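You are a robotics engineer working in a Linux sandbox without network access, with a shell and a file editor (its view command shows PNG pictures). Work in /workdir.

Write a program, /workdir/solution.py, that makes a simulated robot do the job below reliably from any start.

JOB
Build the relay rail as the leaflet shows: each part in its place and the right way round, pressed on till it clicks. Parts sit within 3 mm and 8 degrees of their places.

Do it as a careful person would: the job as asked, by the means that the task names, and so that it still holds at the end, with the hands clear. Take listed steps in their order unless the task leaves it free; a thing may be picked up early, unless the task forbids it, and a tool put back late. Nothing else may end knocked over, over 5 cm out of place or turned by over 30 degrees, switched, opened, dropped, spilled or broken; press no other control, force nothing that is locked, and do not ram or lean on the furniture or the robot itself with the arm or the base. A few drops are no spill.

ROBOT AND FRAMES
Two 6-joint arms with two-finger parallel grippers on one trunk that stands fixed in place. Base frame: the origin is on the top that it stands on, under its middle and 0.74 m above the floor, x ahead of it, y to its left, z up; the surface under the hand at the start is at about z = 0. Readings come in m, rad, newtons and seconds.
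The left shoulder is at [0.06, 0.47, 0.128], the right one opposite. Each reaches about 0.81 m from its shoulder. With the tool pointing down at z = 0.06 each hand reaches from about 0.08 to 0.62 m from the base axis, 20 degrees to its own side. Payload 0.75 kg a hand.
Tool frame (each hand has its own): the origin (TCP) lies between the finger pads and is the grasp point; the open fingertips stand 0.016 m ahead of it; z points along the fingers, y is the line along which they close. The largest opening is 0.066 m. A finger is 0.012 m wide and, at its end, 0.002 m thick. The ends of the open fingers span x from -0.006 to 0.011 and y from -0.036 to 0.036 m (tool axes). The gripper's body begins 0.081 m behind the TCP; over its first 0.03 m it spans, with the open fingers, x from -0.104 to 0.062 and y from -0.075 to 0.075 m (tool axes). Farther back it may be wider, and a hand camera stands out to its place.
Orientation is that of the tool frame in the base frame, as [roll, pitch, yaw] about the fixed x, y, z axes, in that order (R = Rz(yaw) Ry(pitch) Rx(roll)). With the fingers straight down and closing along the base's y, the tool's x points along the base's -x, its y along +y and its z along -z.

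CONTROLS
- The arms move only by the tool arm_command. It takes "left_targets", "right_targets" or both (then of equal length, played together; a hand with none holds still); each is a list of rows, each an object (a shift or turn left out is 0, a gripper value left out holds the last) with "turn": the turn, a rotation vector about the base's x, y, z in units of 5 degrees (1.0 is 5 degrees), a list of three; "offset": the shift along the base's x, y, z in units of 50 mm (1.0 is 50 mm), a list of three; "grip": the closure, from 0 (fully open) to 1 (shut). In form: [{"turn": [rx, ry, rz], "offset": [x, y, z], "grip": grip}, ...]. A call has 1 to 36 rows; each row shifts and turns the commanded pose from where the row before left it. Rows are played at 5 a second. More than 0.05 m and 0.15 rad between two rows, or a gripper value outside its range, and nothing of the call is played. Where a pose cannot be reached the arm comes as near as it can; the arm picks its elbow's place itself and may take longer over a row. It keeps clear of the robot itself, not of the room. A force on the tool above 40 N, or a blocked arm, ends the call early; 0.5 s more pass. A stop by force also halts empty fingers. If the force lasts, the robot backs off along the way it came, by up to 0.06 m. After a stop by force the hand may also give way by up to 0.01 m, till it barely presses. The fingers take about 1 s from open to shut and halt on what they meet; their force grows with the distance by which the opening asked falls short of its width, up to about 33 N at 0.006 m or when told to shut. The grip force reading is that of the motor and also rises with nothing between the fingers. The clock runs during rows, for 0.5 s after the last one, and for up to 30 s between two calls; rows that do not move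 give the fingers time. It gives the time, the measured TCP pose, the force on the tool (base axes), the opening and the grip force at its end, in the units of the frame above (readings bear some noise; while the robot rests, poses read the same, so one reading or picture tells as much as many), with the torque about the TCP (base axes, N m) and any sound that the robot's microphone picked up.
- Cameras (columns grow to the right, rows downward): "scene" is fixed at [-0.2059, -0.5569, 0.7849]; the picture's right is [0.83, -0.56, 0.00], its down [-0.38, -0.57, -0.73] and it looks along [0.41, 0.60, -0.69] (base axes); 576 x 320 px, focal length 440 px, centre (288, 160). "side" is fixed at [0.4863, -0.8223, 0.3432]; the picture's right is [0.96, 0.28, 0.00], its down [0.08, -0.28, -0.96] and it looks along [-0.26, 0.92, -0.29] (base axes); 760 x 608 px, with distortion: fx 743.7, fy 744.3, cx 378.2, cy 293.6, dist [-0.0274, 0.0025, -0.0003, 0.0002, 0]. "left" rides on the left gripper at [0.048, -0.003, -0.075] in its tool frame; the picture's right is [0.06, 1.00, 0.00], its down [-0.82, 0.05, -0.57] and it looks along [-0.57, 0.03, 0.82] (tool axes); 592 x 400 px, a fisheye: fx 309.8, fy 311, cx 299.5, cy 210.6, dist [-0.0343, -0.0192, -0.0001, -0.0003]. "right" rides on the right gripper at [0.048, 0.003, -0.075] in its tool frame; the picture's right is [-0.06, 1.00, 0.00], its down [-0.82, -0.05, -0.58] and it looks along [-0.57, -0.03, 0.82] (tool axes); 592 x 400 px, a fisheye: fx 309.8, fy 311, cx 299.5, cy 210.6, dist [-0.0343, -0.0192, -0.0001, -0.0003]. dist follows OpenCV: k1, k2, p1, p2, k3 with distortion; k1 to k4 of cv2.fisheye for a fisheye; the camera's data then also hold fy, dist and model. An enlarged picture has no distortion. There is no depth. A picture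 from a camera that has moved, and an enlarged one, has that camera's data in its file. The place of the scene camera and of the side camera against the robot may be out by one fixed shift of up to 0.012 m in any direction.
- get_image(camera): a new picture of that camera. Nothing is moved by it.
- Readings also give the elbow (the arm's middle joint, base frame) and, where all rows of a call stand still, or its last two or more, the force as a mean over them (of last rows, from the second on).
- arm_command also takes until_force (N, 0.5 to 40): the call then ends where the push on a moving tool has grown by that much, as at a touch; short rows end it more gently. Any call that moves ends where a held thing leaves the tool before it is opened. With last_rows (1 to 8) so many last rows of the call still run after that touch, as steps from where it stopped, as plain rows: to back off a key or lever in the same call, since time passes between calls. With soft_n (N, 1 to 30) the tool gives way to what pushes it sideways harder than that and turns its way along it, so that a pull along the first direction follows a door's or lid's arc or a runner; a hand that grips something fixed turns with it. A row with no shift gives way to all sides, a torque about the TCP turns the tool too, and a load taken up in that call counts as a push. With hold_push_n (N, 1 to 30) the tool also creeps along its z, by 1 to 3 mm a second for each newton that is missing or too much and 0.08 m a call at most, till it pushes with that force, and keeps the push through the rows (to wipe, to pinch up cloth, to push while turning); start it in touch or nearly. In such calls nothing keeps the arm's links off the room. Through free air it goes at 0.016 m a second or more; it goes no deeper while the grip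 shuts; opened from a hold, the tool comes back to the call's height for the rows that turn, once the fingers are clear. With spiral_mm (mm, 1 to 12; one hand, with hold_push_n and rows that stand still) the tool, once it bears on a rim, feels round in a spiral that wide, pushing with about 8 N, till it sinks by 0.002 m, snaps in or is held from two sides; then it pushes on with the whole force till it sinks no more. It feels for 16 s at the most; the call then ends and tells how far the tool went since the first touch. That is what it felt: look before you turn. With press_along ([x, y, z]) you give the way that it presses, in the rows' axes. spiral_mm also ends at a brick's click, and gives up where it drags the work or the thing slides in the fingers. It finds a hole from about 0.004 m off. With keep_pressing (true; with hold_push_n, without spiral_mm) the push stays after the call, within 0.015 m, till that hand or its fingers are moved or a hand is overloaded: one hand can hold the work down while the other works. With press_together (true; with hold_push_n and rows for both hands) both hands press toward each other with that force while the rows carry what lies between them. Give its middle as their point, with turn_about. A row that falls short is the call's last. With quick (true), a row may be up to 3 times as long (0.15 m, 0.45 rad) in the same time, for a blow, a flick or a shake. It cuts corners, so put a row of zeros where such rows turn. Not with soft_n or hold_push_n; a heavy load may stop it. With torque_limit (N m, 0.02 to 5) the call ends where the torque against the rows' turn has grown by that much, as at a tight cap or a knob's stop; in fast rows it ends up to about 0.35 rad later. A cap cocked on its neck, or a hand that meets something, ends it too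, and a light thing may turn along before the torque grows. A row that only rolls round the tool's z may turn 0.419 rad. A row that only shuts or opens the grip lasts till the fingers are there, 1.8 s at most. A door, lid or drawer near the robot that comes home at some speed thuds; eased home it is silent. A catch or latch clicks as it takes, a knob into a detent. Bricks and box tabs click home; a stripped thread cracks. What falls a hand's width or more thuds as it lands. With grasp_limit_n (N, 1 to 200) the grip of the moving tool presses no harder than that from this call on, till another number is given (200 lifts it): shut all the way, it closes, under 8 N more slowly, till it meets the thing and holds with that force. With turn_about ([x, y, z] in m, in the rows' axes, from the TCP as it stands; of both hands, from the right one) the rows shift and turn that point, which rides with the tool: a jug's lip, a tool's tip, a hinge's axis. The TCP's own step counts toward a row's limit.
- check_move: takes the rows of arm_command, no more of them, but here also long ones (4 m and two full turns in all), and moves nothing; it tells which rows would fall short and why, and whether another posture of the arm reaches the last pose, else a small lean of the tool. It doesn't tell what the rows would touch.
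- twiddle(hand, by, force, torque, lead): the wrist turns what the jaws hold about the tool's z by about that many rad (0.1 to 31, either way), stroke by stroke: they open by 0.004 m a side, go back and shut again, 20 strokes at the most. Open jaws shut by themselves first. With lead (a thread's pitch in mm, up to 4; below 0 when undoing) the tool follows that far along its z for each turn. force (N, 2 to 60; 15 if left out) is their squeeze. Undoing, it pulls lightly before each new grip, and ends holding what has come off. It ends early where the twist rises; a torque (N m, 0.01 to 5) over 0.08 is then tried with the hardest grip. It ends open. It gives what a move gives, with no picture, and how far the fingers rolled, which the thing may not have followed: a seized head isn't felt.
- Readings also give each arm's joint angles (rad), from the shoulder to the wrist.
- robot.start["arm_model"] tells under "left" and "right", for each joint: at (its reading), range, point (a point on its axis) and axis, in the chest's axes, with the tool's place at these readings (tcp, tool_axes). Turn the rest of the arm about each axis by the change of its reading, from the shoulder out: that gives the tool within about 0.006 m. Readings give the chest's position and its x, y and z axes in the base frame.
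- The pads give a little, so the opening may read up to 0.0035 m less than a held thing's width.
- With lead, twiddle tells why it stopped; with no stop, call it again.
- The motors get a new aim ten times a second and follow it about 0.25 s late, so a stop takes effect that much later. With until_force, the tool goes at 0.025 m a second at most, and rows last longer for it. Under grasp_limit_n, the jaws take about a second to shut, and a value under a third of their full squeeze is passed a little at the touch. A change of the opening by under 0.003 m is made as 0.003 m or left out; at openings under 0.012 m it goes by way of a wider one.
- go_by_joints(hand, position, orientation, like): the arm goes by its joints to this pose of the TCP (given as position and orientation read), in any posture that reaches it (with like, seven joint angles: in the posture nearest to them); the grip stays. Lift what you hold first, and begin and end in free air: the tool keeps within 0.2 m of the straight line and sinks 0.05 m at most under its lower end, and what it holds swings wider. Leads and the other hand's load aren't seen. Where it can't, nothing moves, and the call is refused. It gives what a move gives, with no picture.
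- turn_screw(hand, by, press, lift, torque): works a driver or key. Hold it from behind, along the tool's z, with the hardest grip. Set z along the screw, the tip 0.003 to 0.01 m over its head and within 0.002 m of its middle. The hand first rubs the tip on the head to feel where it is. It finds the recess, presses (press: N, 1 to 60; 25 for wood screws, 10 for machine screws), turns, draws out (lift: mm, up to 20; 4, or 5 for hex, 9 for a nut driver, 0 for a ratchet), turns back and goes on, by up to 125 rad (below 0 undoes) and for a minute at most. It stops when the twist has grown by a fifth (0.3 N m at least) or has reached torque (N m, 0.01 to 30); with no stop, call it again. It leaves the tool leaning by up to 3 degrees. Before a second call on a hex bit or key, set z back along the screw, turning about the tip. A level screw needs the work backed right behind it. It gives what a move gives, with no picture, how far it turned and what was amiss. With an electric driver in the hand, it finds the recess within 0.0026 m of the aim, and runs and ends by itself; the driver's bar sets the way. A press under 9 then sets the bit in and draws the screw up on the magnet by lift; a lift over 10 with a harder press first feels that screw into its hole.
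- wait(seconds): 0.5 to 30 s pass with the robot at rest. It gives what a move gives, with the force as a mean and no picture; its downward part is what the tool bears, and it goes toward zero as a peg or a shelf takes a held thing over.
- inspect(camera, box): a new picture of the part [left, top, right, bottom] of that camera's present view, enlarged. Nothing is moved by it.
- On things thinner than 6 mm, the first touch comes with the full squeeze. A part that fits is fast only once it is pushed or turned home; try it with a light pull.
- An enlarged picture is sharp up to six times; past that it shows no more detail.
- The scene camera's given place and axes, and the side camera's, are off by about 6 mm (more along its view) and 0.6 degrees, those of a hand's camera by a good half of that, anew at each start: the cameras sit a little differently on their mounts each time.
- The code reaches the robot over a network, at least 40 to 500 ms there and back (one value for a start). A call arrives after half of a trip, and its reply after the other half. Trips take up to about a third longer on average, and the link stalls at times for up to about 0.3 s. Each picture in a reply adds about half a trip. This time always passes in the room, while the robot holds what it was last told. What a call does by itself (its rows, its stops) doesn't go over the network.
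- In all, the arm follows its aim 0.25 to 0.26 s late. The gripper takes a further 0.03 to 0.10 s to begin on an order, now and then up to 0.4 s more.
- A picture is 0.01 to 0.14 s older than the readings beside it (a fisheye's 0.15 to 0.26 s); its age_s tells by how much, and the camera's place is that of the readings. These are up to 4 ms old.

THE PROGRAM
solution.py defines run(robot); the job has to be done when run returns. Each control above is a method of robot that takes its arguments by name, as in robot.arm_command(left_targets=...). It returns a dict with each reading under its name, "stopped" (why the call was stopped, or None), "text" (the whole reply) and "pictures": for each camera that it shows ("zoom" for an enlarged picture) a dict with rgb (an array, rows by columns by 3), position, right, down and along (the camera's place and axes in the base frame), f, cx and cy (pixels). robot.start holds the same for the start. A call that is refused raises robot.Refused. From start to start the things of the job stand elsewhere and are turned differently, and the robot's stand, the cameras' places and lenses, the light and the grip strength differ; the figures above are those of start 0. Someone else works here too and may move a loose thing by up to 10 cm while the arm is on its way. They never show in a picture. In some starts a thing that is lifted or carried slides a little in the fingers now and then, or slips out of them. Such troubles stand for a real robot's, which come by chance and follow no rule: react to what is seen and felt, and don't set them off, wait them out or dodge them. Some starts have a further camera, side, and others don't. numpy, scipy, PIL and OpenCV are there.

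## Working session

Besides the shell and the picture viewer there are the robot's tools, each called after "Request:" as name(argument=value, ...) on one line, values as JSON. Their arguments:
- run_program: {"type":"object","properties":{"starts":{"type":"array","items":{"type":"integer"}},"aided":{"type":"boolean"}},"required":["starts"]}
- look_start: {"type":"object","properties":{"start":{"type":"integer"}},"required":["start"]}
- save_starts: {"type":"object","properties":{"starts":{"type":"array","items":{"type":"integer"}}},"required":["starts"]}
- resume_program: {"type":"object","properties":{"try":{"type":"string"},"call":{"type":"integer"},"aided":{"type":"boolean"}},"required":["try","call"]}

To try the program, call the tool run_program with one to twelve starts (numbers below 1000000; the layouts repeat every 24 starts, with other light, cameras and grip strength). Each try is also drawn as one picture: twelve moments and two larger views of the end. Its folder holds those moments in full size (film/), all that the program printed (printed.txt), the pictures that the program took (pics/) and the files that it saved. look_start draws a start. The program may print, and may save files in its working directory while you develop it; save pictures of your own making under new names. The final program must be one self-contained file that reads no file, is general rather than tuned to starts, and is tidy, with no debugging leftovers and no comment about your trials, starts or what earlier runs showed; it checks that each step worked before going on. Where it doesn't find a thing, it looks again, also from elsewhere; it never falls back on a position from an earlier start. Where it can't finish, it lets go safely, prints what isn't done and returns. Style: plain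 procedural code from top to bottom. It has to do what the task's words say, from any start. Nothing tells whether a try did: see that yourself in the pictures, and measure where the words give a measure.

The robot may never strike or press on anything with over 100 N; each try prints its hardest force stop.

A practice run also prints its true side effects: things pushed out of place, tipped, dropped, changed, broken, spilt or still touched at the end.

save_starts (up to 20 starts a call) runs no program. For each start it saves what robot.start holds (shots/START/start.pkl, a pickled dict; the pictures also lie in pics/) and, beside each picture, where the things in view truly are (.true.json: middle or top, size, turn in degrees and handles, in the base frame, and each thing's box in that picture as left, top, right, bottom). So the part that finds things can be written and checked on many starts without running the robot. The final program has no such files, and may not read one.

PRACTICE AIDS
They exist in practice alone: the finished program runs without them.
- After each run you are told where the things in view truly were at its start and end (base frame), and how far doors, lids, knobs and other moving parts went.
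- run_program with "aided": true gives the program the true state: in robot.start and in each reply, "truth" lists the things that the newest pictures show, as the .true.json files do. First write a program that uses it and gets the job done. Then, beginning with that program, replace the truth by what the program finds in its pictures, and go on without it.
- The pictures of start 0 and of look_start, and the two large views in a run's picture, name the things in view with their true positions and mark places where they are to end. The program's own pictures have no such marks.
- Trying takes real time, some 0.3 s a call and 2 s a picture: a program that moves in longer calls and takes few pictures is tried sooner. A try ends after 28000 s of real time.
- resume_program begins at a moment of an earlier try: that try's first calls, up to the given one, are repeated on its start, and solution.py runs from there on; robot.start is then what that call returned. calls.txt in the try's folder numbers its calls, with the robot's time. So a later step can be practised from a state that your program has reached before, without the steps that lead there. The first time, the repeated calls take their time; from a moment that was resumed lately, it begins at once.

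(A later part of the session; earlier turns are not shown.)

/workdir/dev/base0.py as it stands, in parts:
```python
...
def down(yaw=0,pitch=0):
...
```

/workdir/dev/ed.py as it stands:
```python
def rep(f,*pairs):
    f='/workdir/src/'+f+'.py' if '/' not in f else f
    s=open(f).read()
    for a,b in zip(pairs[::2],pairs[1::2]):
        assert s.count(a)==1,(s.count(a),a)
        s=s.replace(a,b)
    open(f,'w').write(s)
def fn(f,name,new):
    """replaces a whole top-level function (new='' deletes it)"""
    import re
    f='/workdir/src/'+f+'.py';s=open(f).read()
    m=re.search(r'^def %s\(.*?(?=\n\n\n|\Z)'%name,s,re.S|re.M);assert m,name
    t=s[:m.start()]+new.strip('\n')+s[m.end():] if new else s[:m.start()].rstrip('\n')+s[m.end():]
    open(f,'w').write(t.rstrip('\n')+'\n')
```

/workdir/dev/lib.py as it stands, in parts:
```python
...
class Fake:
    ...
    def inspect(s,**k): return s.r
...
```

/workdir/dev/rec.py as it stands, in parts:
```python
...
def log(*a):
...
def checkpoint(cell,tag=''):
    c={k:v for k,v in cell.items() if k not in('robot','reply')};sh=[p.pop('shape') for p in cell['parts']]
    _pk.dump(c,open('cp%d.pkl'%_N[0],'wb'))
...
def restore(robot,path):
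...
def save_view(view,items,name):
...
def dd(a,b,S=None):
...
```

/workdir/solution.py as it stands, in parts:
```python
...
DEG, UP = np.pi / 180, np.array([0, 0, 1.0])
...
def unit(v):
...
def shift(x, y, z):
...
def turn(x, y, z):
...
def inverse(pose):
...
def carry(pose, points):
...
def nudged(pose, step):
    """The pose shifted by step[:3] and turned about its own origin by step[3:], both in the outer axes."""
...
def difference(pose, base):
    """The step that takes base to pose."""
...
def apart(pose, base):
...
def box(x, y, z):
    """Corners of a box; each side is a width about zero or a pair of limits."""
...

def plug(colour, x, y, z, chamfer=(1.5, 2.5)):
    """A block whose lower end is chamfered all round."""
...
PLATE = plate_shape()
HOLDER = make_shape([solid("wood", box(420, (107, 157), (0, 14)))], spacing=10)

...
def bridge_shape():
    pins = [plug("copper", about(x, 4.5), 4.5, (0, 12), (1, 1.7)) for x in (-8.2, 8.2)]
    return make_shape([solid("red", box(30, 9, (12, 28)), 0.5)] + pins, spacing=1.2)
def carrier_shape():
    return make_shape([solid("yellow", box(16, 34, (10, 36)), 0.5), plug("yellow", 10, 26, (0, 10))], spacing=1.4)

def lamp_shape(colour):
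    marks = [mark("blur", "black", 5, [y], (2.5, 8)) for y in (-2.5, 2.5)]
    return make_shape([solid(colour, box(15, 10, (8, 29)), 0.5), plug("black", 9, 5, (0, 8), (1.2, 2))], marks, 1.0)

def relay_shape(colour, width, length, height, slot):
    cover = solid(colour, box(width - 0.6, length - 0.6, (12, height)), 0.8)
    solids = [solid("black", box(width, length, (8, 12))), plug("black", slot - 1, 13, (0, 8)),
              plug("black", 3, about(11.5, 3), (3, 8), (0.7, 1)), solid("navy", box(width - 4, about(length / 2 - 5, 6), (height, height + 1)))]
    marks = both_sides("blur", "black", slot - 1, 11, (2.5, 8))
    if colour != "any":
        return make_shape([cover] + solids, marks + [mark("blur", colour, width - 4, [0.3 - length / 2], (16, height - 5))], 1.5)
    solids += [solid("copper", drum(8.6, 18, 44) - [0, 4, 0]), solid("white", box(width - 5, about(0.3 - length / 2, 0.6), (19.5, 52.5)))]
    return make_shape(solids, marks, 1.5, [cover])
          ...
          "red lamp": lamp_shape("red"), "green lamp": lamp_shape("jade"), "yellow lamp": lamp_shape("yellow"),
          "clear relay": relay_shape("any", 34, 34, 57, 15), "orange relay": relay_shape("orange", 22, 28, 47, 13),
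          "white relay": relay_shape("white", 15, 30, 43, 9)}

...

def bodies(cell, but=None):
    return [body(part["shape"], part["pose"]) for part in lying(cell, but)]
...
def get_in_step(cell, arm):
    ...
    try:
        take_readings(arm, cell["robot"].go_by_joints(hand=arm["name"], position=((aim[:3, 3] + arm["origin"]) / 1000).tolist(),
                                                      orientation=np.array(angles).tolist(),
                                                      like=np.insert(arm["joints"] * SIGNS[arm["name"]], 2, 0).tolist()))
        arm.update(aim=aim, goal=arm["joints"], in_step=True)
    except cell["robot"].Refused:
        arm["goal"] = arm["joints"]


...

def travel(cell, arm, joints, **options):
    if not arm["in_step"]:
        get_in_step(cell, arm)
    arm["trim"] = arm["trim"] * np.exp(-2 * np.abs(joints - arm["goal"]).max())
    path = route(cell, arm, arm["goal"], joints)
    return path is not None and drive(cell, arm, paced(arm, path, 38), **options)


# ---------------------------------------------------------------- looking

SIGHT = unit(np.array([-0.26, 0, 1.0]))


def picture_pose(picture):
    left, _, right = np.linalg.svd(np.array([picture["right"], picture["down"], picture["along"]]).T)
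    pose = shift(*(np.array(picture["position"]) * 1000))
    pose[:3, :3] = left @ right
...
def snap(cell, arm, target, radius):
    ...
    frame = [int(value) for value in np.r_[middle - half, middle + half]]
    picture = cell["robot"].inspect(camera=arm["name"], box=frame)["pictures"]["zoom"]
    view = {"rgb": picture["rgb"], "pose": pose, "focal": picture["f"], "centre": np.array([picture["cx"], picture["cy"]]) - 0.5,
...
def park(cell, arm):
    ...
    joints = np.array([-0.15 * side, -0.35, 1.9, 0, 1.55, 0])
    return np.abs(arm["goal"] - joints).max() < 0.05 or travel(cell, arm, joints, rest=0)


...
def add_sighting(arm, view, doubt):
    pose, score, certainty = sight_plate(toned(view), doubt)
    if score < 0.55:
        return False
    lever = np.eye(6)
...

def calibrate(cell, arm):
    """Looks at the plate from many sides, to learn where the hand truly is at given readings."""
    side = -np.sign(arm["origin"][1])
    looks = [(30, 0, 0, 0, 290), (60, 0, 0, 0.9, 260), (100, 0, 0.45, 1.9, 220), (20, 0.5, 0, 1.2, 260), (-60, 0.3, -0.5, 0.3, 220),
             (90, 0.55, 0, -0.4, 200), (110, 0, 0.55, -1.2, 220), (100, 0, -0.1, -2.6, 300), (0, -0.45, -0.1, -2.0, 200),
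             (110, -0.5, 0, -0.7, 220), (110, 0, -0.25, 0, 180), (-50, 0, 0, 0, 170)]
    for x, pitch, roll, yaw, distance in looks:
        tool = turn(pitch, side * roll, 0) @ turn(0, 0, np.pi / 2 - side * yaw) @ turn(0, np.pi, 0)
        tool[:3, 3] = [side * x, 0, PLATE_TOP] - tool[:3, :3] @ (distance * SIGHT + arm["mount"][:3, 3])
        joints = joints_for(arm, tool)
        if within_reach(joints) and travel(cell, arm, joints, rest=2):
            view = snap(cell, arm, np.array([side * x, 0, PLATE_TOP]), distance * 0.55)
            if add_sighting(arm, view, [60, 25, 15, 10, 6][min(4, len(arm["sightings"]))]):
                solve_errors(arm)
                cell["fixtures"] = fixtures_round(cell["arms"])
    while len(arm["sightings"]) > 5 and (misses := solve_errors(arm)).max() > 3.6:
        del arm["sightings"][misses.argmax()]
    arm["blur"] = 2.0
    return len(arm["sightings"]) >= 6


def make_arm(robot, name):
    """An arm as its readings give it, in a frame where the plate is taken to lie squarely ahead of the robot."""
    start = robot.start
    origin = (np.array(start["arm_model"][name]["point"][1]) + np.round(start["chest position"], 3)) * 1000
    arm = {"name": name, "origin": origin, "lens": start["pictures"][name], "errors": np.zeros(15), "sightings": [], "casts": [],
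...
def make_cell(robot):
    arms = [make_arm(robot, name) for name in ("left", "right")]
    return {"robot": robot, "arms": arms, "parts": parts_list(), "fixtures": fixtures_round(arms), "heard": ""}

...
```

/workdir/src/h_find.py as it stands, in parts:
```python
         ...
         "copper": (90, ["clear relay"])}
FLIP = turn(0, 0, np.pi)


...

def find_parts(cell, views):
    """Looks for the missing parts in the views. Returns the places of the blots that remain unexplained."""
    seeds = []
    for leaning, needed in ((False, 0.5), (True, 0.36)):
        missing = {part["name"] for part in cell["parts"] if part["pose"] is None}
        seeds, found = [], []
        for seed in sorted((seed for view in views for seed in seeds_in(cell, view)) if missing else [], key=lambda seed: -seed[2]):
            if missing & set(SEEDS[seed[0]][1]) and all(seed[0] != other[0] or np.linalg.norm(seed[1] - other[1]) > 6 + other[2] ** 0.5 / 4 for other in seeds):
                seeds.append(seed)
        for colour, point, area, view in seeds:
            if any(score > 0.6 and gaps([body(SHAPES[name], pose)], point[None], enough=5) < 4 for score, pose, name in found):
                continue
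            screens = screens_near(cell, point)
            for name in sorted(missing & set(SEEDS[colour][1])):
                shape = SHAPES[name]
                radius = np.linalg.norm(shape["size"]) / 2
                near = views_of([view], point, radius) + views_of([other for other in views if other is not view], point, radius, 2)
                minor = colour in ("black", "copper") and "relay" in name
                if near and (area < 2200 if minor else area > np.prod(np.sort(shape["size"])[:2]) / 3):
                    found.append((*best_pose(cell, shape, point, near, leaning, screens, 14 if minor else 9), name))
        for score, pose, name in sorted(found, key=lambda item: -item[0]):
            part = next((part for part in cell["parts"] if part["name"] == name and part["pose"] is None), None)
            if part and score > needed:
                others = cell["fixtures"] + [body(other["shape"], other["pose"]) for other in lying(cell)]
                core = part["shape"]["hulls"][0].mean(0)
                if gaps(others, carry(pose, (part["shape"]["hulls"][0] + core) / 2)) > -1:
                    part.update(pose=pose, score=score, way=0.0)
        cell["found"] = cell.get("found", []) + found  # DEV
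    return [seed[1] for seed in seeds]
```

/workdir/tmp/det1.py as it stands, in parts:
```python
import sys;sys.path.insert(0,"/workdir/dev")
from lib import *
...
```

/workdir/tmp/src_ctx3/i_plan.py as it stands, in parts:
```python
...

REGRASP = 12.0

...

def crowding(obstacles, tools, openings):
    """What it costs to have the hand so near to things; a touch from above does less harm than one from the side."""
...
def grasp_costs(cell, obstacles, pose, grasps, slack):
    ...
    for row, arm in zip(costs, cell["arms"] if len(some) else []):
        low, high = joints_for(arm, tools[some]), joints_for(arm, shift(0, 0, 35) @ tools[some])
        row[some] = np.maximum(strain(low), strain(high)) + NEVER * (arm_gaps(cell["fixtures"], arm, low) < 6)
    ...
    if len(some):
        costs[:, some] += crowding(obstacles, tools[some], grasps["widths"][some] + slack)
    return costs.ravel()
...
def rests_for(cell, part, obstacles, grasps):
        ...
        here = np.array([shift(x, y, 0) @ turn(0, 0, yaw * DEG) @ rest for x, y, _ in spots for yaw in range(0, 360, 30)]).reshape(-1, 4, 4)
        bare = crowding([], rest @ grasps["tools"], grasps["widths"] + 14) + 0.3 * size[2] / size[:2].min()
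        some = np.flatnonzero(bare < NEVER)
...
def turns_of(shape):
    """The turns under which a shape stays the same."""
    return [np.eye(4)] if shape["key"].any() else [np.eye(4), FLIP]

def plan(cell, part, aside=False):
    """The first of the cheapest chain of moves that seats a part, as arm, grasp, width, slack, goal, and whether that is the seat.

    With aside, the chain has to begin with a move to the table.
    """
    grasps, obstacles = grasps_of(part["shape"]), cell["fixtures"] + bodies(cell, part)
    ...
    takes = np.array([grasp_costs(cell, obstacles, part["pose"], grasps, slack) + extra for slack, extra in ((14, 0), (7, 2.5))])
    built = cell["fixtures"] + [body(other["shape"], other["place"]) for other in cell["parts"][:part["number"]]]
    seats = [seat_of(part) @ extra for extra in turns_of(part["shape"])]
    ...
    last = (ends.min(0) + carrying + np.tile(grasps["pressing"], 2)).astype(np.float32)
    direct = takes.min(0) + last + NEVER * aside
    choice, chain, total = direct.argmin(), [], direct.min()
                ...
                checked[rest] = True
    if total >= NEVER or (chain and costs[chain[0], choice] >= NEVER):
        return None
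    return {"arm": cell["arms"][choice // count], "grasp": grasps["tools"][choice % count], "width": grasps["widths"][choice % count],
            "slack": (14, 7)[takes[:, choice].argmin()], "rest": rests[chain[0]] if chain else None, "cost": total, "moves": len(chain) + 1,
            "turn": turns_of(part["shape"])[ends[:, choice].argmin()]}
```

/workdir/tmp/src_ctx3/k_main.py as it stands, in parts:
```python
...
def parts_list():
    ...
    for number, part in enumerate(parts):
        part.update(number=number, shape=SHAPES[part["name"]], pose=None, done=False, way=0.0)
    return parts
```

View /workdir/tmp/m.png

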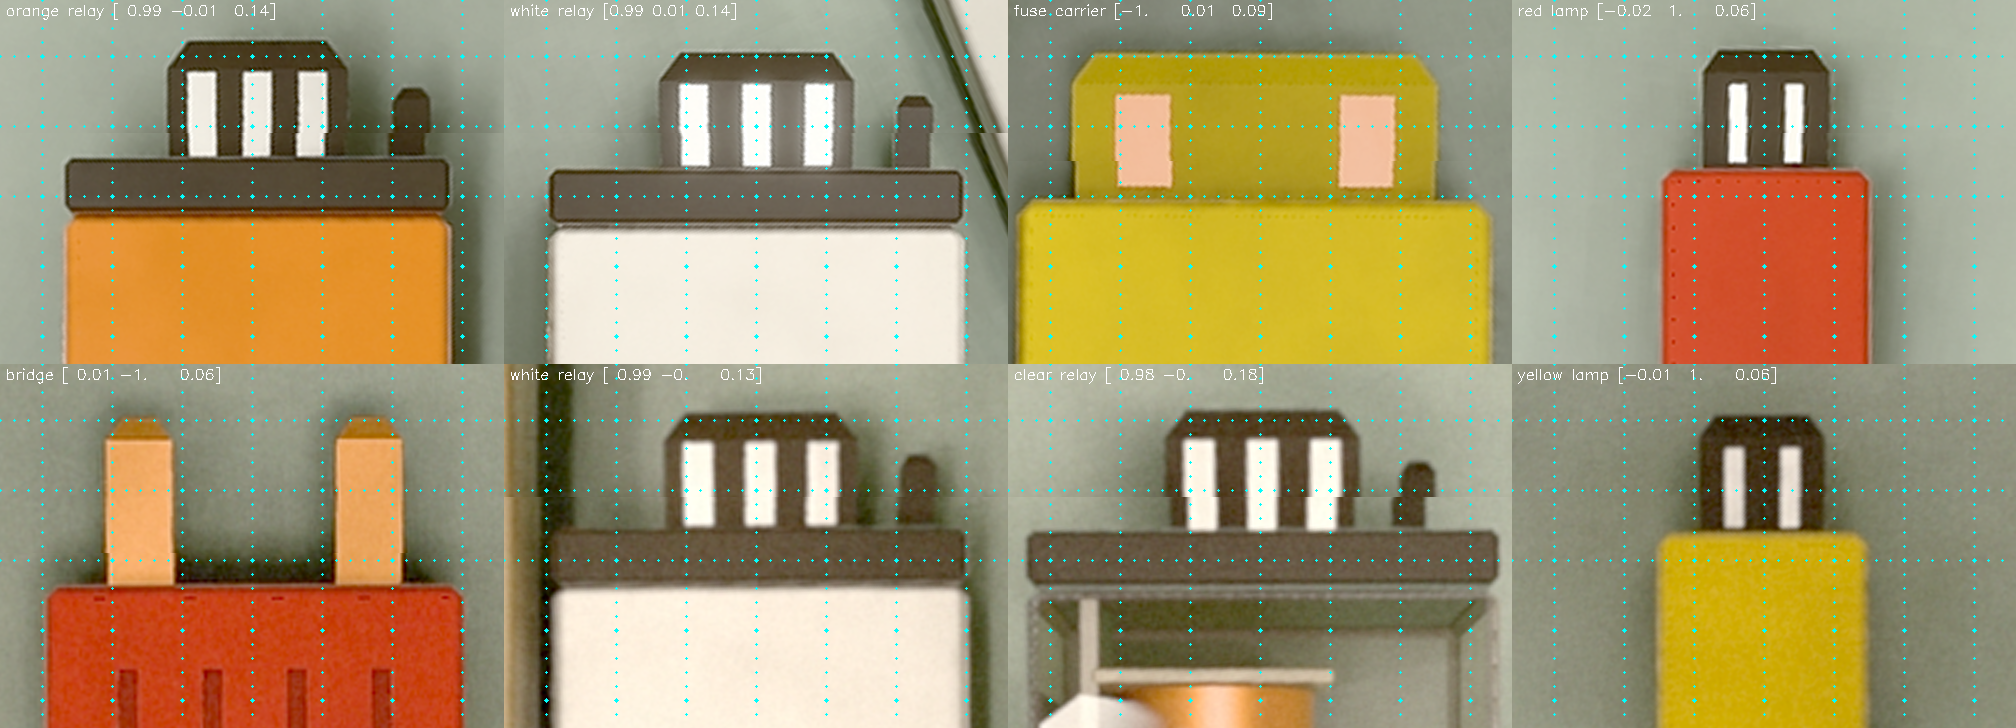

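```bash
cd /workdir && cat > tmp/e.py <<'E'
import sys;sys.path.insert(0,'/workdir/dev')
from ed import *
rep('b_shapes','box(420, (107, 157), (0, 14))','box(420, (108, 156), (0, 16))',
 'box(15, 10, (8, 29)), 0.5), plug("black", 9, 5, (0, 8), (1.2, 2))','box(15, 10, (8.3, 30)), 0.6), plug("black", 9, 5, (0, 8.3), (1.3, 1.8))',
 'about(x, 4.5), 4.5, (0, 12), (1, 1.7)','about(x, 4.7), 4.7, (0, 12), (1, 1.5)',
 '''make_shape([solid("yellow", box(16, 34, (10, 36)), 0.5), plug("yellow", 10, 26, (0, 10))], spacing''','''make_shape([solid("yellow", box(16, 34, (10.2, 36)), 0.9), plug("yellow", 10, 26, (0, 10.2))], spacing''',
 'chamfer=(1.5, 2.5)','chamfer=(1.6, 2.0)','box(width - 0.6, length - 0.6, (12, height))','box(width, length, (12.2, height))',
 'box(width, length, (8, 12))), plug("black", slot - 1, 13, (0, 8))','box(width, length, (8, 12.2)), 0.5), plug("black", slot - 1, 13.6, (0, 8))',
 '(height, height + 1))','(height, height + 0.7))','[0.3 - length / 2]','[-length / 2]',
 'drum(8.6, 18, 44)','drum(7.6, 18.5, 39)','box(width - 5, about(0.3 - length / 2, 0.6), (19.5, 52.5))','box(width - 4, about(-length / 2, 0.6), (19, 53))',
 '34, 34, 57, 15','34, 34, 58, 15','22, 28, 47, 13','22, 28, 48, 13','15, 30, 43, 9','15, 30, 44, 9')

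# ---- motion
fn('f_motion','command','''
def listen(cell, arm, reply):
    """Counts the parts that are heard to click in or come off."""
    heard = reply.get("heard", "")
    cell["clicks"] += heard.count("snap") - heard.count("pop")
    if "pop" in heard:
        cell["suspect"] = carry(tool_of(arm), PINCH)
    return reply


def command(cell, arm, rows):
    """Plays rows and notes the readings and sounds. Returns whether all of them were played."""
    reply = listen(cell, arm, cell["robot"].arm_command(**{arm["name"] + "_targets": rows}))
    take_readings(arm, reply)
    if arm["part"] and arm["opening"] < 2.5:
        lose(arm["part"], tool_of(arm)[:3, 3])
        arm["part"] = None
    if reply["stopped"] or any("out of reach" in key for key in reply):
        arm.update(aim=links(arm["joints"] - sag(arm["joints"]))[2], goal=arm["joints"], in_step=False)
        return False
    return True
''')
rep('f_motion','''        take_readings(arm, cell["robot"].go_by_joints(hand=arm["name"], position=((aim[:3, 3] + arm["origin"]) / 1000).tolist(),
                                                      orientation=np.array(angles).tolist(),
                                                      like=np.insert(arm["joints"] * SIGNS[arm["name"]], 2, 0).tolist()))
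        arm.update(aim=aim, goal=arm["joints"], in_step=True)
''','''        reply = cell["robot"].go_by_joints(hand=arm["name"], position=((aim[:3, 3] + arm["origin"]) / 1000).tolist(),
                                           orientation=np.array(angles).tolist(),
                                           like=np.insert(arm["joints"] * SIGNS[arm["name"]], 2, 0).tolist())
        take_readings(arm, listen(cell, arm, reply))
        arm.update(aim=aim, goal=arm["joints"], trim=np.zeros(6), in_step=not reply["stopped"])
''','''    except cell["robot"].Refused:
''','''    except cell["robot"].Refused:
        log("go_by_joints refused", __import__("sys").exc_info()[1])  # DEV
''')
fn('f_motion','travel','''
def travel(cell, arm, joints, **options):
    """Goes to a posture through free air, and rises and tries again where the arm is stopped."""
    part = arm["part"]
    for _ in range(3):
        if not arm["in_step"]:
            get_in_step(cell, arm)
        arm["trim"] = arm["trim"] * np.exp(-2 * np.abs(joints - arm["goal"]).max())
        path = route(cell, arm, arm["goal"], joints)
        if path is None or arm["part"] is not part:
            log("no route", arm["name"], arm["goal"], joints)  # DEV
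            return False
        if drive(cell, arm, paced(arm, path, 38), **options):
            return arm["part"] is part
    return False
''')
rep('e_room','def bodies(cell','''def lose(part, last_seen):
    log("LOST", part["name"], last_seen)  # DEV
    part.update(pose=None, done=False, last_seen=np.r_[last_seen[:2], 15])


def bodies(cell''')

# ---- looking
rep('g_look','''picture = cell["robot"].inspect(camera=arm["name"], box=frame)["pictures"]["zoom"]''','''picture = listen(cell, arm, cell["robot"].inspect(camera=arm["name"], box=frame))["pictures"]["zoom"]''',
'''    return {"robot": robot, "arms": arms, "parts": parts_list(), "fixtures": fixtures_round(arms), "heard": ""}''',
'''    return {"robot": robot, "arms": arms, "parts": parts_list(), "fixtures": fixtures_round(arms) + [UNSEEN], "clicks": 0,
            "suspect": np.zeros(3), "dice": np.random.default_rng(0)}''',
'SIGHT = unit(np.array([-0.26, 0, 1.0]))\n','SIGHT = unit(np.array([-0.26, 0, 1.0]))\nUNSEEN = block(box(2000, 2000, (0, 58)))  # stands in for the parts till they are found\n',
'''    return np.abs(arm["goal"] - joints).max() < 0.05 or travel(cell, arm, joints, rest=0)
''','''    if np.abs(arm["goal"] - joints).max() < 0.05 or travel(cell, arm, joints, rest=0):
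        return True
    return rise(cell, arm, 50) and travel(cell, arm, joints, rest=0)


def look_round(cell, arm, point, distance, radii, count, facing=None):
    """Views of a point from several sides, one for each radius; one side is to show what faces the given way."""
    park(cell, partner(cell, arm))
    (joints, ways), views, alike = viewpoints(cell, arm, point, distance, (0, 0.35, 0.7)), [], 0.0
    if not len(joints):
        return views
    costs, screens = 0.1 * strain(joints) + 0.3 * cell["dice"].random(len(joints)), screens_near(cell, point)
    if count == 1:
        costs += 2 * np.linalg.norm(ways[:, :2], axis=1)
    elif screens is not None and (others := outside_by(screens, point[None])[0] > 12).any():
        costs += [3 * hidden(screens[others], point + box(24, 24, 6), point - distance * way).mean() for way in ways]
    for _ in range(count + 2):
        showing = 0 if facing is None or views else np.minimum(-ways @ facing, 0.55)
        best = (costs + 0.5 * np.abs(joints - arm["goal"]).max(1) + 6 * alike - 4 * showing).argmin()
        costs[best] += 9
        if len(views) < count * len(radii) and travel(cell, arm, joints[best], opening=66, rest=2):
            alike = np.maximum(alike, ways @ ways[best] - 0.72)
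            views += [snap(cell, arm, point, radius) for radius in radii]
    return views


def look_at(cell, point, *options):
    """Looks round a point with the nearer arm, or else with the other."""
    near, far = cell["arms"][::1 if point[0] < 0 else -1]
    return look_round(cell, near, point, *options) or look_round(cell, far, point, *options)
''')
fn('g_look','calibrate','''
def calibrate(cell, arm):
    """Looks at the plate in postures as unlike as can be, to learn where the hand truly is at given readings."""
    side, tried, sightings = -np.sign(arm["origin"][1]), [], arm["sightings"]
    for number in range(30):
        target = np.array([side * (30, 100, 60, -50, 110)[number % 5], 0, PLATE_TOP])
        distance = 290 if len(sightings) < 2 else (230, 270, 195)[number % 3]
        leans = (0.05, 0.25) if len(sightings) < 2 else (0.2, 0.45) if len(sightings) < 5 else (0.2, 0.5, 0.8)
        joints, ways = viewpoints(cell, arm, target, distance, leans)
        if len(joints):
            novelty = np.min([np.linalg.norm((joints - other) * [2, 2, 2, 1, 2, 0.6], axis=1) for other in tried] or [0], 0)
            worth = novelty * min(1, len(sightings) / 4) - 0.06 * strain(joints) - 9 * ways[:, 2] * (not tried)
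            tried.append(joints[worth.argmax()])
            doubt = [60, 25, 15, 10, 10, 6][min(5, len(sightings))]
            if travel(cell, arm, tried[-1], rest=2) and add_sighting(arm, snap(cell, arm, target, distance * 0.55), doubt):
                solve_errors(arm)
                cell["fixtures"] = fixtures_round(cell["arms"]) + [UNSEEN]
                arm["blur"] = max(2.0, 8.0 - len(sightings))
        if len(sightings) == 14:
            break
    while len(sightings) > 5 and (misses := solve_errors(arm)).max() > 4.2:
        del sightings[misses.argmax()]
    log("calibrated", len(tried), solve_errors(arm), arm["shoulder"][:3, 3], arm["offsets"] / DEG)  # DEV
    return len(sightings) >= 7
''')
rep('g_look','''    if score < 0.55:
''','''    log("sighting", score, dd(pose, np.eye(4)))  # DEV
    if score < 0.5:
''')

# ---- finding
s=open('/workdir/src/h_find.py').read()
s=s[:s.index('def find_parts')]+'''def find_parts(cell, views):
    """Looks for the missing parts in the views. Returns the places of the blots that remain unexplained."""
    for leaning, needed in ((False, 0.52), (True, GOOD_ENOUGH), (None, None)):
        missing = {part["name"] for part in cell["parts"] if part["pose"] is None}
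        seeds, found = [], []
        for seed in sorted((seed for view in views for seed in seeds_in(cell, view)) if missing else [], key=lambda seed: -seed[2]):
            fresh = all(seed[0] != other[0] or np.linalg.norm(seed[1] - other[1]) > 6 + other[2] ** 0.5 / 4 for other in seeds)
            if fresh and missing & set(SEEDS[seed[0]][1]):
                seeds.append(seed)
        if needed is None or not seeds:
            return [seed[1] for seed in seeds]
        for colour, point, area, view in seeds:
            if any(score > 0.6 and gaps([body(SHAPES[name], pose)], point[None], enough=5) < 4 for score, pose, name in found):
                continue
            screens = screens_near(cell, point)
            for name in sorted(missing & set(SEEDS[colour][1])):
                shape, minor = SHAPES[name], colour in ("black", "copper") and "relay" in name
                radius = np.linalg.norm(shape["size"]) / 2
                near = views_of([view], point, radius) + views_of([other for other in views if other is not view], point, radius, 2)
                if near and (area < 2200 if minor else area > np.prod(np.sort(shape["size"])[:2]) / 3):
                    found.append((*best_pose(cell, shape, point, near, leaning, screens, 14 if minor else 9), name))
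        for score, pose, name in sorted(found, key=lambda fit: -fit[0]):
            part = next((part for part in cell["parts"] if part["name"] == name and part["pose"] is None), None)
            if part and score > needed:
                core = (part["shape"]["hulls"][0] + part["shape"]["hulls"][0].mean(0)) / 2
                if gaps(cell["fixtures"] + bodies(cell), carry(pose, core)) > -1:
                    part["pose"] = pose
                    part["score"] = score  # DEV
                    log("found", name, score, middle_of(part), pose[2, :3])  # DEV
        cell["found"] = cell.get("found", []) + found  # DEV


def take_in(cell, views):
    """Forgets the loose parts that the views show to be gone, then looks for all missing ones."""
    for part in lying(cell):
        near = [] if part["done"] else views_of(views, middle_of(part), radius_of(part))
        if near:
            suited, shown = colour_score(part["shape"], part["pose"], near, screens_near(cell, middle_of(part), part))
            if suited < 0.3 and shown > 0.6:
                log("gone", suited, shown)  # DEV
                lose(part, middle_of(part))
    return find_parts(cell, views)


def search(cell, wanted):
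    """Looks for parts where they were last seen, then over the whole table and closely at what is in doubt there."""
    def found():
        return all(part["pose"] is not None for part in wanted)

    for part, (distance, radius) in itertools.product(wanted, ((290, 150), (200, 80))):
        if part["pose"] is None and part["last_seen"] is not None:
            take_in(cell, look_at(cell, part["last_seen"], distance, [radius], 3))
    for scatter in (0, 110):
        if not found():
            spots = np.array(SURVEY) + scatter * (cell["dice"].random(2) - 0.5)
            blots = take_in(cell, [view for spot in spots for view in look_at(cell, np.r_[spot, 10], 290, [145], 1)])
            for blot in sorted(blots[:10], key=lambda blot: blot[0]):
                if not found() and gaps(bodies(cell), blot[None] + UP) > 5:
                    take_in(cell, look_at(cell, blot, 200, [75], 2))
    return found()
'''
s=s.replace('''FLIP = turn(0, 0, np.pi)
''','''SURVEY = [(x, y) for x, column in ((360, (200, 40, -120)), (230, (-170, 10, 200)), (80, (140, 0, -160)), (-80, (-160, 0, 140)),
                                   (-250, (210, 20, -170)), (-400, (-110, 50, 210)), (-530, (170, 0))) for y in column]
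GOOD_ENOUGH = 0.35
''')
open('/workdir/src/h_find.py','w').write(s)

# ---- planning
fn('i_plan','crowding','''
def crowding(obstacles, tools, widths, slack):
    """What it costs to have the hand, open and shut, so near to things; a touch from above does the least harm."""
    raised = shift(0, 0, 1.5) @ tools
    gap = np.minimum(hand_gaps(obstacles, raised, np.minimum(widths + slack, 66), 4), hand_gaps(obstacles, raised, widths - 1, 4))
    return 1.2 * (4 - gap) ** 2 + 3 * (1 + tools[..., 2, 2]) + 25 * (gap < 0.3) + NEVER * (gap < -1.5)
''')
rep('i_plan','grasps["widths"][some] + slack)','grasps["widths"][some], slack)','grasps["widths"] + 14) + 0.3','grasps["widths"], 14) + 0.3',
 '''    """The turns under which a shape stays the same."""
    return [np.eye(4)] if shape["key"].any() else [np.eye(4), FLIP]''','''    """The turns in which a shape may be mounted."""
    return [np.eye(4)] if shape["sign"] else look_alikes(shape)''',
 '''    """The first of the cheapest chain of moves that seats a part, as arm, grasp, width, slack, goal, and whether that is the seat.

    With aside, the chain has to begin with a move to the table.
    """''','''    """The first move of the cheapest chain that seats a part, or None; its rest is None where it goes to the seat.

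    With aside, the chain has to begin with a move to the table. The more often a part has been tried, the more chance
    has a say in the choice.
    """''',
 '''    built = cell["fixtures"]''','''    takes += 3 * max(0, part["tries"] - 2) * cell["dice"].random((2, 60))[:, grasps["turns"] // 4].ravel()
    built = cell["fixtures"]''',
 '''direct = takes.min(0) + last + NEVER * aside''','''direct = takes.min(0) + last + NEVER * aside - 2 * min(part["tries"], 6) * (takes.min(0) + last < NEVER)''',
 '''"cost": total, "moves": len(chain) + 1,
            "turn": turns_of(part["shape"])[ends[:, choice].argmin()]}''','''"cost": total}''',
 'if total >= NEVER or (chain','if total >= NEVER / 2 or (chain')
open('/workdir/src/i_plan.py','a').write('''

def held_grasp(arm):
    return {"tools": inverse(arm["hold"])[None], "widths": np.array([arm["opening"] + 1]), "turns": np.zeros(1)}


def held_cost(cell, arm, pose, slack):
    """What it costs to bring the held part to a pose and let go of it there."""
    return grasp_costs(cell, cell["fixtures"] + bodies(cell), pose, held_grasp(arm), slack)[int(arm is cell["arms"][1])]


def rest_for_held(cell, arm):
    """The best place to put down the part as it is held."""
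    rests, costs = rests_for(cell, arm["part"], cell["fixtures"] + bodies(cell), held_grasp(arm))
    costs = costs[:, int(arm is cell["arms"][1])] + 2 * cell["dice"].random(len(costs))
    total, best = min(((costs[k] + held_cost(cell, arm, rests[k], 14), k) for k in np.argsort(costs)[:60]), default=(NEVER, 0))
    return rests[best] if total < NEVER else None


def in_the_way(cell, part):
    """The loose parts that lie on a part's place, or could hardly be taken once it is mounted."""
    landing = [body(part["shape"], shift(x, 0, 0) @ part["place"]) for x in (0, 8)]
    for other in sorted(lying(cell, part), key=lambda other: other["tries"]):
        gap = NEVER if other["done"] else gaps(landing, carry(shift(0, 0, 50) @ other["pose"], other["shape"]["face"]) * [1, 1, 0]
                                               + part["place"][2, 3] * UP + 8 * UP, -50, 100) - 50
        if gap < 50:
            obstacles, grasps = cell["fixtures"] + bodies(cell, other), grasps_of(other["shape"])
            now, later = ((grasp_costs(cell, obstacles + more, other["pose"], grasps, 7) + grasps["carrying"]).min()
                          for more in ([], landing[:1]))
            if later > now + 5 and now < NEVER or gap < 7 and not part["hosts"]:
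                yield other
''')
E
python tmp/e.py && cat > src/j_handle.py <<'E'


# ---------------------------------------------------------------- handling

def measure(cell, arm, part):
    """Looks closely at a loose part and round it. Returns whether it lies about where it was thought to."""
    shape, point, before = part["shape"], middle_of(part), part["pose"]
    options = (180, [radius_of(part) + 14, 120], 2 + (part["tries"] > 2), before[:3, 2] if shape["sign"] else None)
    views = look_round(cell, arm, point, *options) or look_round(cell, partner(cell, arm), point, *options)
    if not views:
        return True
    close, screens = [toned(view) for view in views[::2]], screens_near(cell, point, part)
    score, pose = laid(cell, shape, before, close, 5, screens)
    if part["hosts"] or score < 0.55:
        fresh = highest(best_pose(cell, shape, point, close[::way], True, screens) for way in (1, -1))
        score, pose = fresh if fresh[0] > score + 0.02 else (score, pose)
    log("measure", part["name"], score, dd(pose, before, shape), "gap", footing(cell, shape, pose), pose[2, :3])  # DEV
    [save_view(view, [(shape, pose)], "measure%d" % k) for k, view in enumerate(close)]  # DEV
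    part["pose"] = right_way(shape, pose, close, screens)
    if score < 0.85 * GOOD_ENOUGH:
        lose(part, point)
    take_in(cell, views[1::2])
    return part["pose"] is not None and np.linalg.norm(middle_of(part) - point) < 14


def watch(cell, arm, probes):
    """Brings the other arm's camera to where it sees these points past this hand. Returns the arms that see them."""
    other, tool = partner(cell, arm), tool_of(arm)
    items = cell["fixtures"] + bodies(cell) + room_for(cell, other)[2:3]
    items += [block(carry(tool, corners)) for corners in HOUSINGS + finger_hulls(arm["opening"])]
    screens = stack_planes([planes for item in items for planes in item["solids"][:2]])
    for distance in (240, 340):
        joints, ways = viewpoints(cell, other, probes.mean(0), distance, (0.55, 0.8, 1.05))
        masked = np.array([hidden(screens, probes, probes.mean(0) - distance * way).mean() for way in ways])
        costs = 8 * masked + 3 * (ways @ tool[:3, :3] @ SIGHT) ** 2 + 0.1 * strain(joints) + 0.5 * cell["dice"].random(len(ways))
        if any(travel(cell, other, joints[best], opening=66, rest=2) for best in np.argsort(costs)[:4] if masked[best] < 0.7):
            return [arm, other]
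    return [arm]


def assembly_near(cell, point, but):
    """The edges of the plate and the mounted parts round a point, as one shape."""
    items = [(PLATE, np.eye(4))] + [(part["shape"], part["pose"]) for part in mounted(cell) if part is not but]
    whole = {key: np.concatenate([shape[key] @ pose[:3, :3].T for shape, pose in items]) for key in ("tangent", "wings", "normals")}
    whole.update({key: np.concatenate([shape[key] for shape, _ in items]) for key in ("bevel", "sides")})
    whole["edge"] = np.vstack([carry(pose, shape["edge"]) for shape, pose in items])
    near = np.linalg.norm((whole["edge"] - point)[:, :2], axis=1) < 70
    solids = stack_planes([planes for shape, pose in items for planes in placed(shape["opaque"], pose)])
    return {key: values[near] for key, values in whole.items()} | {"middle": point, "opaque": solids}


def rail_views(cell, arms, part, pose):
    """Views of a part at or over its place, each set right by the plate and the mounted parts in it."""
    point, views = (carry(pose, part["shape"]["middle"]) + part["place"][:3, 3]) / 2, []
    assembly, screens = assembly_near(cell, point, part), screens_near(cell, point, part, [body(part["shape"], pose)])
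    for arm in arms:
        view = toned(snap(cell, arm, point, 62))
        error, score, _ = fit_pose(assembly, np.eye(4), [dict(view, slack=0.01)], 3, (np.eye(4), belief(UP, 2, 2, 0.4, 0.4)), screens)
        log("register", score, dd(error, np.eye(4), assembly))  # DEV
        views.append(dict(view, pose=inverse(error) @ view["pose"], slack=0.3) if score > 0.25 else view)
    return views


def refit(cell, part, pose, views, weight, doubt=4):
    """Fits a part that is believed to be at a pose."""
    screens = screens_near(cell, carry(pose, part["shape"]["middle"]), part)
    score, found = judge(part["shape"], pose, views, doubt, screens, (pose, weight))
    log("refit", part["name"], score, dd(found, pose, part["shape"]))  # DEV
    return score, found


def take(cell, part, move):
    """Grips a part and lifts it. Returns whether it is in the hand."""
    arm, grasp, opening = move["arm"], move["grasp"], move["width"] + move["slack"]
    hover = joints_for(arm, shift(0, 0, HOVER) @ part["pose"] @ grasp)
    if not (park(cell, partner(cell, arm)) and travel(cell, arm, hover, opening=opening, rest=2)):
        return False
    views = [toned(snap(cell, arm, middle_of(part), radius_of(part) + 12))]
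    suited, shown = colour_score(part["shape"], part["pose"], views, screens_near(cell, middle_of(part), part))
    score, pose = refit(cell, part, part["pose"], views, belief(UP, 1, 1.5, 3, 1.5))
    log("colour", suited, shown)  # DEV
    save_view(views[0], [(part["shape"], pose)], "take")  # DEV
    if suited < 0.5 and shown > 0.5 and score < GOOD_ENOUGH:
        return False
    part["pose"] = pose if score > 0.25 else part["pose"]
    steer(cell, arm, part["pose"] @ grasp, (15 * UP, 5 * UP), 1.2)
    step, closing = difference(inverse(part["pose"]) @ tool_of(arm), grasp), grasp[:3, 1]
    if np.linalg.norm(step[:3]) < 4.5:
        grip(cell, arm, 0)
        log("take", step[:3], "width", move["width"], arm["opening"])  # DEV
        if abs(arm["opening"] + 0.9 - move["width"]) < 2.4:
            step = np.r_[step[:3] - closing * (step[:3] @ closing), closing * (step[3:] @ closing)]
            arm.update(part=part, hold=inverse(nudged(grasp, step)))
        else:
            grip(cell, arm, max(opening, arm["opening"] + 5))
    rise(cell, arm, HOVER)
    return arm["part"] is part


def check_hold(cell, arm, views):
    """Finds how the part sits in the fingers, where it may have slid or swung. Returns whether the views tell."""
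    tool, part, shape = tool_of(arm), arm["part"], arm["part"]["shape"]
    screens = screens_near(cell, tool[:3, 3], part)
    fits = [refit(cell, part, tool @ arm["hold"], views, belief(tool[:3, 1], 1.5, 2, 4, 1.5))]
    for angle, drop in ((0, 0), (0, 7), (-12, 0), (12, 0), (-26, 0), (26, 0)):
        swung = shift(0, 0, -drop) @ tool @ shift(*PINCH) @ turn(0, angle * DEG, 0) @ shift(*-PINCH) @ arm["hold"]
        prior = (swung, belief(tool[:3, 1], 1.5, 10, 20, 2))
        score, pose = judge(shape, fit_pose(shape, swung, views, 9, prior, screens)[0], views, 3, screens, prior)
        fits.append((score - 0.04, pose))
    score, pose = highest(fits)
    log("hold", score, dd(pose, tool @ arm["hold"], shape))  # DEV
    [save_view(view, [(shape, pose)] + [(h["shape"], h["pose"], (0, 255, 255)) for h in part["hosts"] if h["done"]], "hold%d" % k) for k, view in enumerate(views)]  # DEV
    if score > 0.2:
        arm["hold"] = inverse(tool) @ right_way(shape, pose, views, screens)
    return score > 0.2


def let_go(cell, arm, slack):
    part, arm["part"] = arm["part"], None
    if part:
        part["pose"] = tool_of(arm) @ arm["hold"]
        grip(cell, arm, arm["opening"] + 1 + slack)
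    rise(cell, arm, HOVER)


def put_down(cell, arm, rest=None):
    """Puts the held part on the table, at the rest if that still suits the way in which it is held."""
    part = arm["part"]
    for _ in range(4):
        if arm["part"] and (rest is None or held_cost(cell, arm, rest, 12) >= NEVER):
            rest = rest_for_held(cell, arm)
        if not arm["part"] or rest is None:
            break
        if travel(cell, arm, joints_for(arm, shift(0, 0, HOVER) @ rest @ inverse(arm["hold"])), rest=2):
            point = carry(tool_of(arm) @ arm["hold"], part["shape"]["middle"])
            check_hold(cell, arm, [toned(snap(cell, arm, point, radius_of(part) + 12))])
            if held_cost(cell, arm, rest, 12) < NEVER:
                steer(cell, arm, shift(0, 0, -1) @ rest @ inverse(arm["hold"]), (14 * UP, 4 * UP), 3, 1)
                return let_go(cell, arm, 12)
        rest = None
    if arm["part"]:
        drop = carry(tool_of(arm) @ arm["hold"], part["shape"]["corners"])[:, 2].min()
        steer(cell, arm, shift(0, 0, -drop) @ tool_of(arm), np.arange(drop - 5, 0, -5)[:, None] * UP, 3, 1)
    return let_go(cell, arm, 12)


def height_over(arm, tool):
    return carry(tool_of(arm) - tool, PINCH)[2]


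def press(cell, arm, tool, rim, forces):
    """Bears down toward a pose, harder and harder till there is a click, then eases off without lifting.

    It gives up early where the hand stays higher than the rim. Returns whether it got below that.
    """
    clicks, part = cell["clicks"], arm["part"]
    for force in forces:
        height, arm["goal"] = height_over(arm, tool), arm["joints"]
        if cell["clicks"] > clicks or height < -5 or (height > rim and force > 10) or arm["part"] is not part:
            break
        aim = nudged(tool_of(arm), 0.6 * difference(shift(0, 0, height - 1.5) @ tool, tool_of(arm)))
        played = drive(cell, arm, [joints_for(arm, aim)], force=force)
        log("press", force, dd(tool_of(arm) @ shift(*PINCH), tool @ shift(*PINCH)), LAST[0][arm["name"] + "_ft_force"])  # DEV
        if not played:
            break
    sunk, arm["goal"] = height_over(arm, tool) < rim or cell["clicks"] > clicks, arm["joints"]
    if arm["in_step"]:
        drive(cell, arm, [arm["joints"]], force=4)
    return sunk


def insert(cell, arm, tool, aside):
    """Lowers the held part onto the rail or into its hosts and presses it; on the rail it comes down aside of its neighbour."""
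    depth = arm["part"]["depth"]
    if not steer(cell, arm, shift(aside, 0, depth + 2.5) @ tool, (9 * UP, 3.5 * UP), [0.6, 0.6, 2.5], 5):
        return False
    for height in [depth - 3, 2] if depth > 7 else [1.5]:
        arm["goal"] = arm["joints"]
        if not glide(cell, arm, shift(aside, 0, height) @ tool, 3):
            return False
        log("down", dd(tool_of(arm) @ shift(*PINCH), tool @ shift(*PINCH)))  # DEV
    if aside:
        steer(cell, arm, shift(0.3, 0, 1.8) @ tool, (), [0.8, 2, 3], 2)
    return arm["in_step"] and press(cell, arm, tool, depth - 1.5, range(3, 32, 3))


def examine(cell, eyes, part, lift):
    """Looks whether a part sits in its place the right way round, no higher than lift, and marks it so."""
    shape, seat = part["shape"], seat_of(part)
    views = rail_views(cell, eyes, part, seat)
    score, pose = highest(refit(cell, part, shift(0, 0, z) @ seat, views, belief(UP, 4, 4, 8, 8)) for z in (0, 4))
    pose = right_way(shape, pose, views, screens_near(cell, seat[:3, 3], part))
    [save_view(view, [(shape, pose)], "done%d" % k) for k, view in enumerate(views)]  # DEV
    miss = carry(pose - part["place"], shape["middle"])
    part["done"] = bool(score > 0.15 and np.linalg.norm(miss[:2]) < 2.6 and miss[2] < lift and apart(pose, seat)[1] < 7 * DEG)
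    part["pose"] = shift(miss[0], miss[1] / 2, 0) @ part["place"] if part["done"] else pose
    log("EXAMINE", part["name"], part["done"], score, miss, "clicks", cell["clicks"], len(mounted(cell)))  # DEV
    return part["done"]


def mount(cell, arm, part):
    """Brings the held part to its place, looks at both with two cameras, and presses it in; it stays in the hand if that fails."""
    last_on_rail = not part["hosts"] and not cell["parts"][part["number"] + 1]["done"]
    aside, misses = 3.5 * last_on_rail, 0
    for _ in range(6):
        cost, extra = min(((held_cost(cell, arm, seat_of(part) @ extra, 5), extra) for extra in turns_of(part["shape"])),
                          key=lambda choice: choice[0])
        hover, hold = shift(4 * aside, 0, part["depth"] + 20) @ seat_of(part) @ extra, arm["hold"]
        log("mount cost", cost)  # DEV
        if cost >= NEVER or misses > 2 or not arm["part"] or not travel(cell, arm, joints_for(arm, hover @ inverse(hold)), rest=2):
            return
        probes = [carry(hover, part["shape"]["hulls"][0]), carry(part["place"], box(20, 30, 2) + (part["depth"] + 4) * UP)]
        eyes = watch(cell, arm, np.vstack(probes))
        views = rail_views(cell, eyes, part, tool_of(arm) @ hold)
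        if not check_hold(cell, arm, views):
            misses += 1
        elif all(np.less(apart(inverse(arm["hold"]), inverse(hold)), (6, 8 * DEG))):
            for host in part["hosts"]:
                host["pose"] = refit(cell, host, host["pose"], views, belief(UP, 0.1, 0.4, 0.5, 0.1))[1]
            chance = unit(cell["dice"].normal(size=2)) * 0.7 * misses
            if insert(cell, arm, shift(*chance, 0) @ seat_of(part) @ extra @ inverse(arm["hold"]), aside) or not arm["part"]:
                let_go(cell, arm, 6)
                cell["suspect"] = carry(part["place"], part["shape"]["middle"])
                examine(cell, eyes, part, part["depth"] - 1.5)
                return
            misses += 1
            rise(cell, arm, 20)
        park(cell, partner(cell, arm))


def push_home(cell, part):
    """Presses on top of a part that sits in its place, with the fingertips, and looks whether it is down."""
    top = part["place"] @ shift(0, -5 * ("socket" in part["name"]), part["shape"]["size"][2])
    opening, choices = 33 * (part["name"] == "fuse terminal"), []
    for arm, yaw, lean in itertools.product(cell["arms"], range(0, 360, 180 if opening else 90), (0, -20, 20)):
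        tool = top @ turn(0, 0, yaw * DEG) @ turn(0, (180 + lean) * DEG, 0) @ shift(-PINCH[0], 0, -FINGER[0, 0])
        cost = strain(joints_for(arm, tool)) + crowding(cell["fixtures"] + bodies(cell, part), tool, opening + 1, 0) + abs(lean) / 4
        choices.append((cost + 2 * cell["dice"].random(), arm, tool))
    cost, arm, tool = min(choices, key=lambda choice: choice[0])
    hover = joints_for(arm, shift(0, 0, HOVER) @ tool)
    log("PUSH", part["name"], arm["name"], cost)  # DEV
    if cost < NEVER and park(cell, partner(cell, arm)) and travel(cell, arm, hover, opening=60, rest=4):
        eyes = watch(cell, arm, carry(top, box(*part["shape"]["size"][:2], 2) + 2 * UP))
        if examine(cell, eyes, part, part["depth"] - 1.5):
            grip(cell, arm, opening)
            steer(cell, arm, shift(0, 0, 4) @ tool, (14 * UP, 6 * UP), [0.8, 0.8, 4], 3)
            press(cell, arm, tool, 12, range(4, 32, 3))
            rise(cell, arm, HOVER)
            travel(cell, arm, hover, opening=60, rest=5)
            examine(cell, eyes, part, 2.0)


def make_fast(cell):
    """Presses on the mounted parts round the last doubtful spot, till each of them has been heard to click."""
    def distance(part):
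        return np.linalg.norm(middle_of(part) - cell["suspect"])

    for part in sorted((part for part in mounted(cell) if distance(part) < 60), key=distance)[:6]:
        if cell["clicks"] < len(mounted(cell)):
            push_home(cell, part)
    cell["clicks"] = len(mounted(cell))
E
cat >> src/k_main.py <<'E'


def handle(cell, part, aside=False):
    """Makes one move with a loose part, to its place or to the table. Returns False where there is no way to take it."""
    part["tries"] += 1
    move = plan(cell, part, aside)
    if not measure(cell, move["arm"] if move else cell["arms"][int(middle_of(part)[0] > 0)], part):
        return True
    move = plan(cell, part, aside)
    log("PLAN", part["name"], "aside" * aside, part["tries"], move and (move["arm"]["name"], round(float(move["cost"])), move["rest"] is None, carry(move["grasp"], PINCH), move["grasp"][:3, 2]))  # DEV
    if move and take(cell, part, move):
        if move["rest"] is None:
            mount(cell, move["arm"], part)
        if move["arm"]["part"]:
            park(cell, partner(cell, move["arm"]))
            put_down(cell, move["arm"], move["rest"])
    return move is not None


def advance(cell, part):
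    """Does the next thing that brings a part nearer to being mounted: finds it, makes room, or moves it."""
    if part["pose"] is None:
        search(cell, [part])
        return
    for other in in_the_way(cell, part):
        if other["tries"] < 6 and handle(cell, other, aside=True):
            return
    if part["pose"] is not None and not handle(cell, part):
        spots = np.array([middle_of(part), part["place"][:3, 3]])
        others = [other for other in lying(cell, part) if not other["done"]]
        if others:
            handle(cell, min(others, key=lambda other: np.linalg.norm(spots - middle_of(other), axis=1).min() + 15 * other["tries"]), aside=True)


def build(cell):
    for arm in cell["arms"]:
        if not (park(cell, partner(cell, arm)) and calibrate(cell, arm)):
            print("The plate could not be made out with the", arm["name"], "hand's camera.")
            return
    cell["fixtures"] = fixtures_round(cell["arms"])
    search(cell, cell["parts"])
    checkpoint(cell)  # DEV
    work(cell)


def work(cell):
    rounds = np.zeros(len(cell["parts"]), int)
    while (part := next((part for part in cell["parts"] if not part["done"]), None)) and rounds[part["number"]] < 24:
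        rounds[part["number"]] += 1 + 3 * (part["pose"] is None)
        advance(cell, part)
        make_fast(cell)
        checkpoint(cell)  # DEV


def run(robot):
    cell = make_cell(robot)
    try:
        build(cell)
    except robot.Refused as refusal:
        print("The robot refused a call:", refusal)
    for arm in cell["arms"]:
        if arm["part"]:
            put_down(cell, arm)
    for arm in sorted(cell["arms"], key=lambda arm: -tool_of(arm)[2, 3]):
        park(cell, arm)
    missing = [part["name"] for part in cell["parts"] if not part["done"]]
    print("Not mounted: " + ", ".join(missing) if missing else "All parts are mounted.")
E
python - <<'E'
import sys;sys.path.insert(0,'/workdir/dev')
from ed import *
rep('k_main','pose=None, done=False, way=0.0)','pose=None, last_seen=None, done=False, tries=0)')
rep('i_plan','REGRASP = 12.0','HOVER, REGRASP = 35, 12.0','shift(0, 0, 35) @ tools','shift(0, 0, HOVER) @ tools')
fn('i_plan','in_the_way','''
def in_the_way(cell, part):
    """The loose parts that lie on a part's place, or could hardly be taken once it is mounted."""
    others, seated = [], body(part["shape"], part["place"])
    for other in lying(cell, part):
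        points = carry(other["pose"], other["shape"]["edge"])
        gap = np.maximum(seated["low"] - points, points - seated["high"] - [8, 0, 0])[:, :2].max(1).min()
        if gap < 50 and not other["done"]:
            obstacles, grasps = cell["fixtures"] + bodies(cell, other), grasps_of(other["shape"])
            now, later = ((grasp_costs(cell, obstacles + more, other["pose"], grasps, 7) + grasps["carrying"]).min()
                          for more in ([], [seated]))
            if (now < NEVER and later > now + 5) or (gap < 7 and points[:, 2].max() > seated["low"][2]):
                others.append(other)
    return sorted(others, key=lambda other: other["tries"])
''')
rep('k_main','if other["tries"] < 6 and handle','if other["pose"] is not None and other["tries"] < 6 and handle')
E
cat > tmp/x_5.py <<'E'
def build(cell):
    st=int(_os.getcwd().split('start')[-1]);c=restore(cell['robot'],'013_start%d/cp%d.pkl'%(st,{0:169,1:169,28:281,31:290}[st]))
    cell.update(arms=c['arms'],fixtures=fixtures_round(c['arms']))
    for a in cell['arms']: a['in_step']=False
    for p,q in zip(cell['parts'],c['parts']): p['pose']=q['pose']
    work(cell)
E
sed -i "s/if k not in('robot','reply')}/if k not in('robot','reply','found')}/" dev/rec.py; python dev/build.py dev/rec.py; python -m pyflakes solution.py 2>&1 | head
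```

```text
2005 lines
python3.13: No module named pyflakes
```

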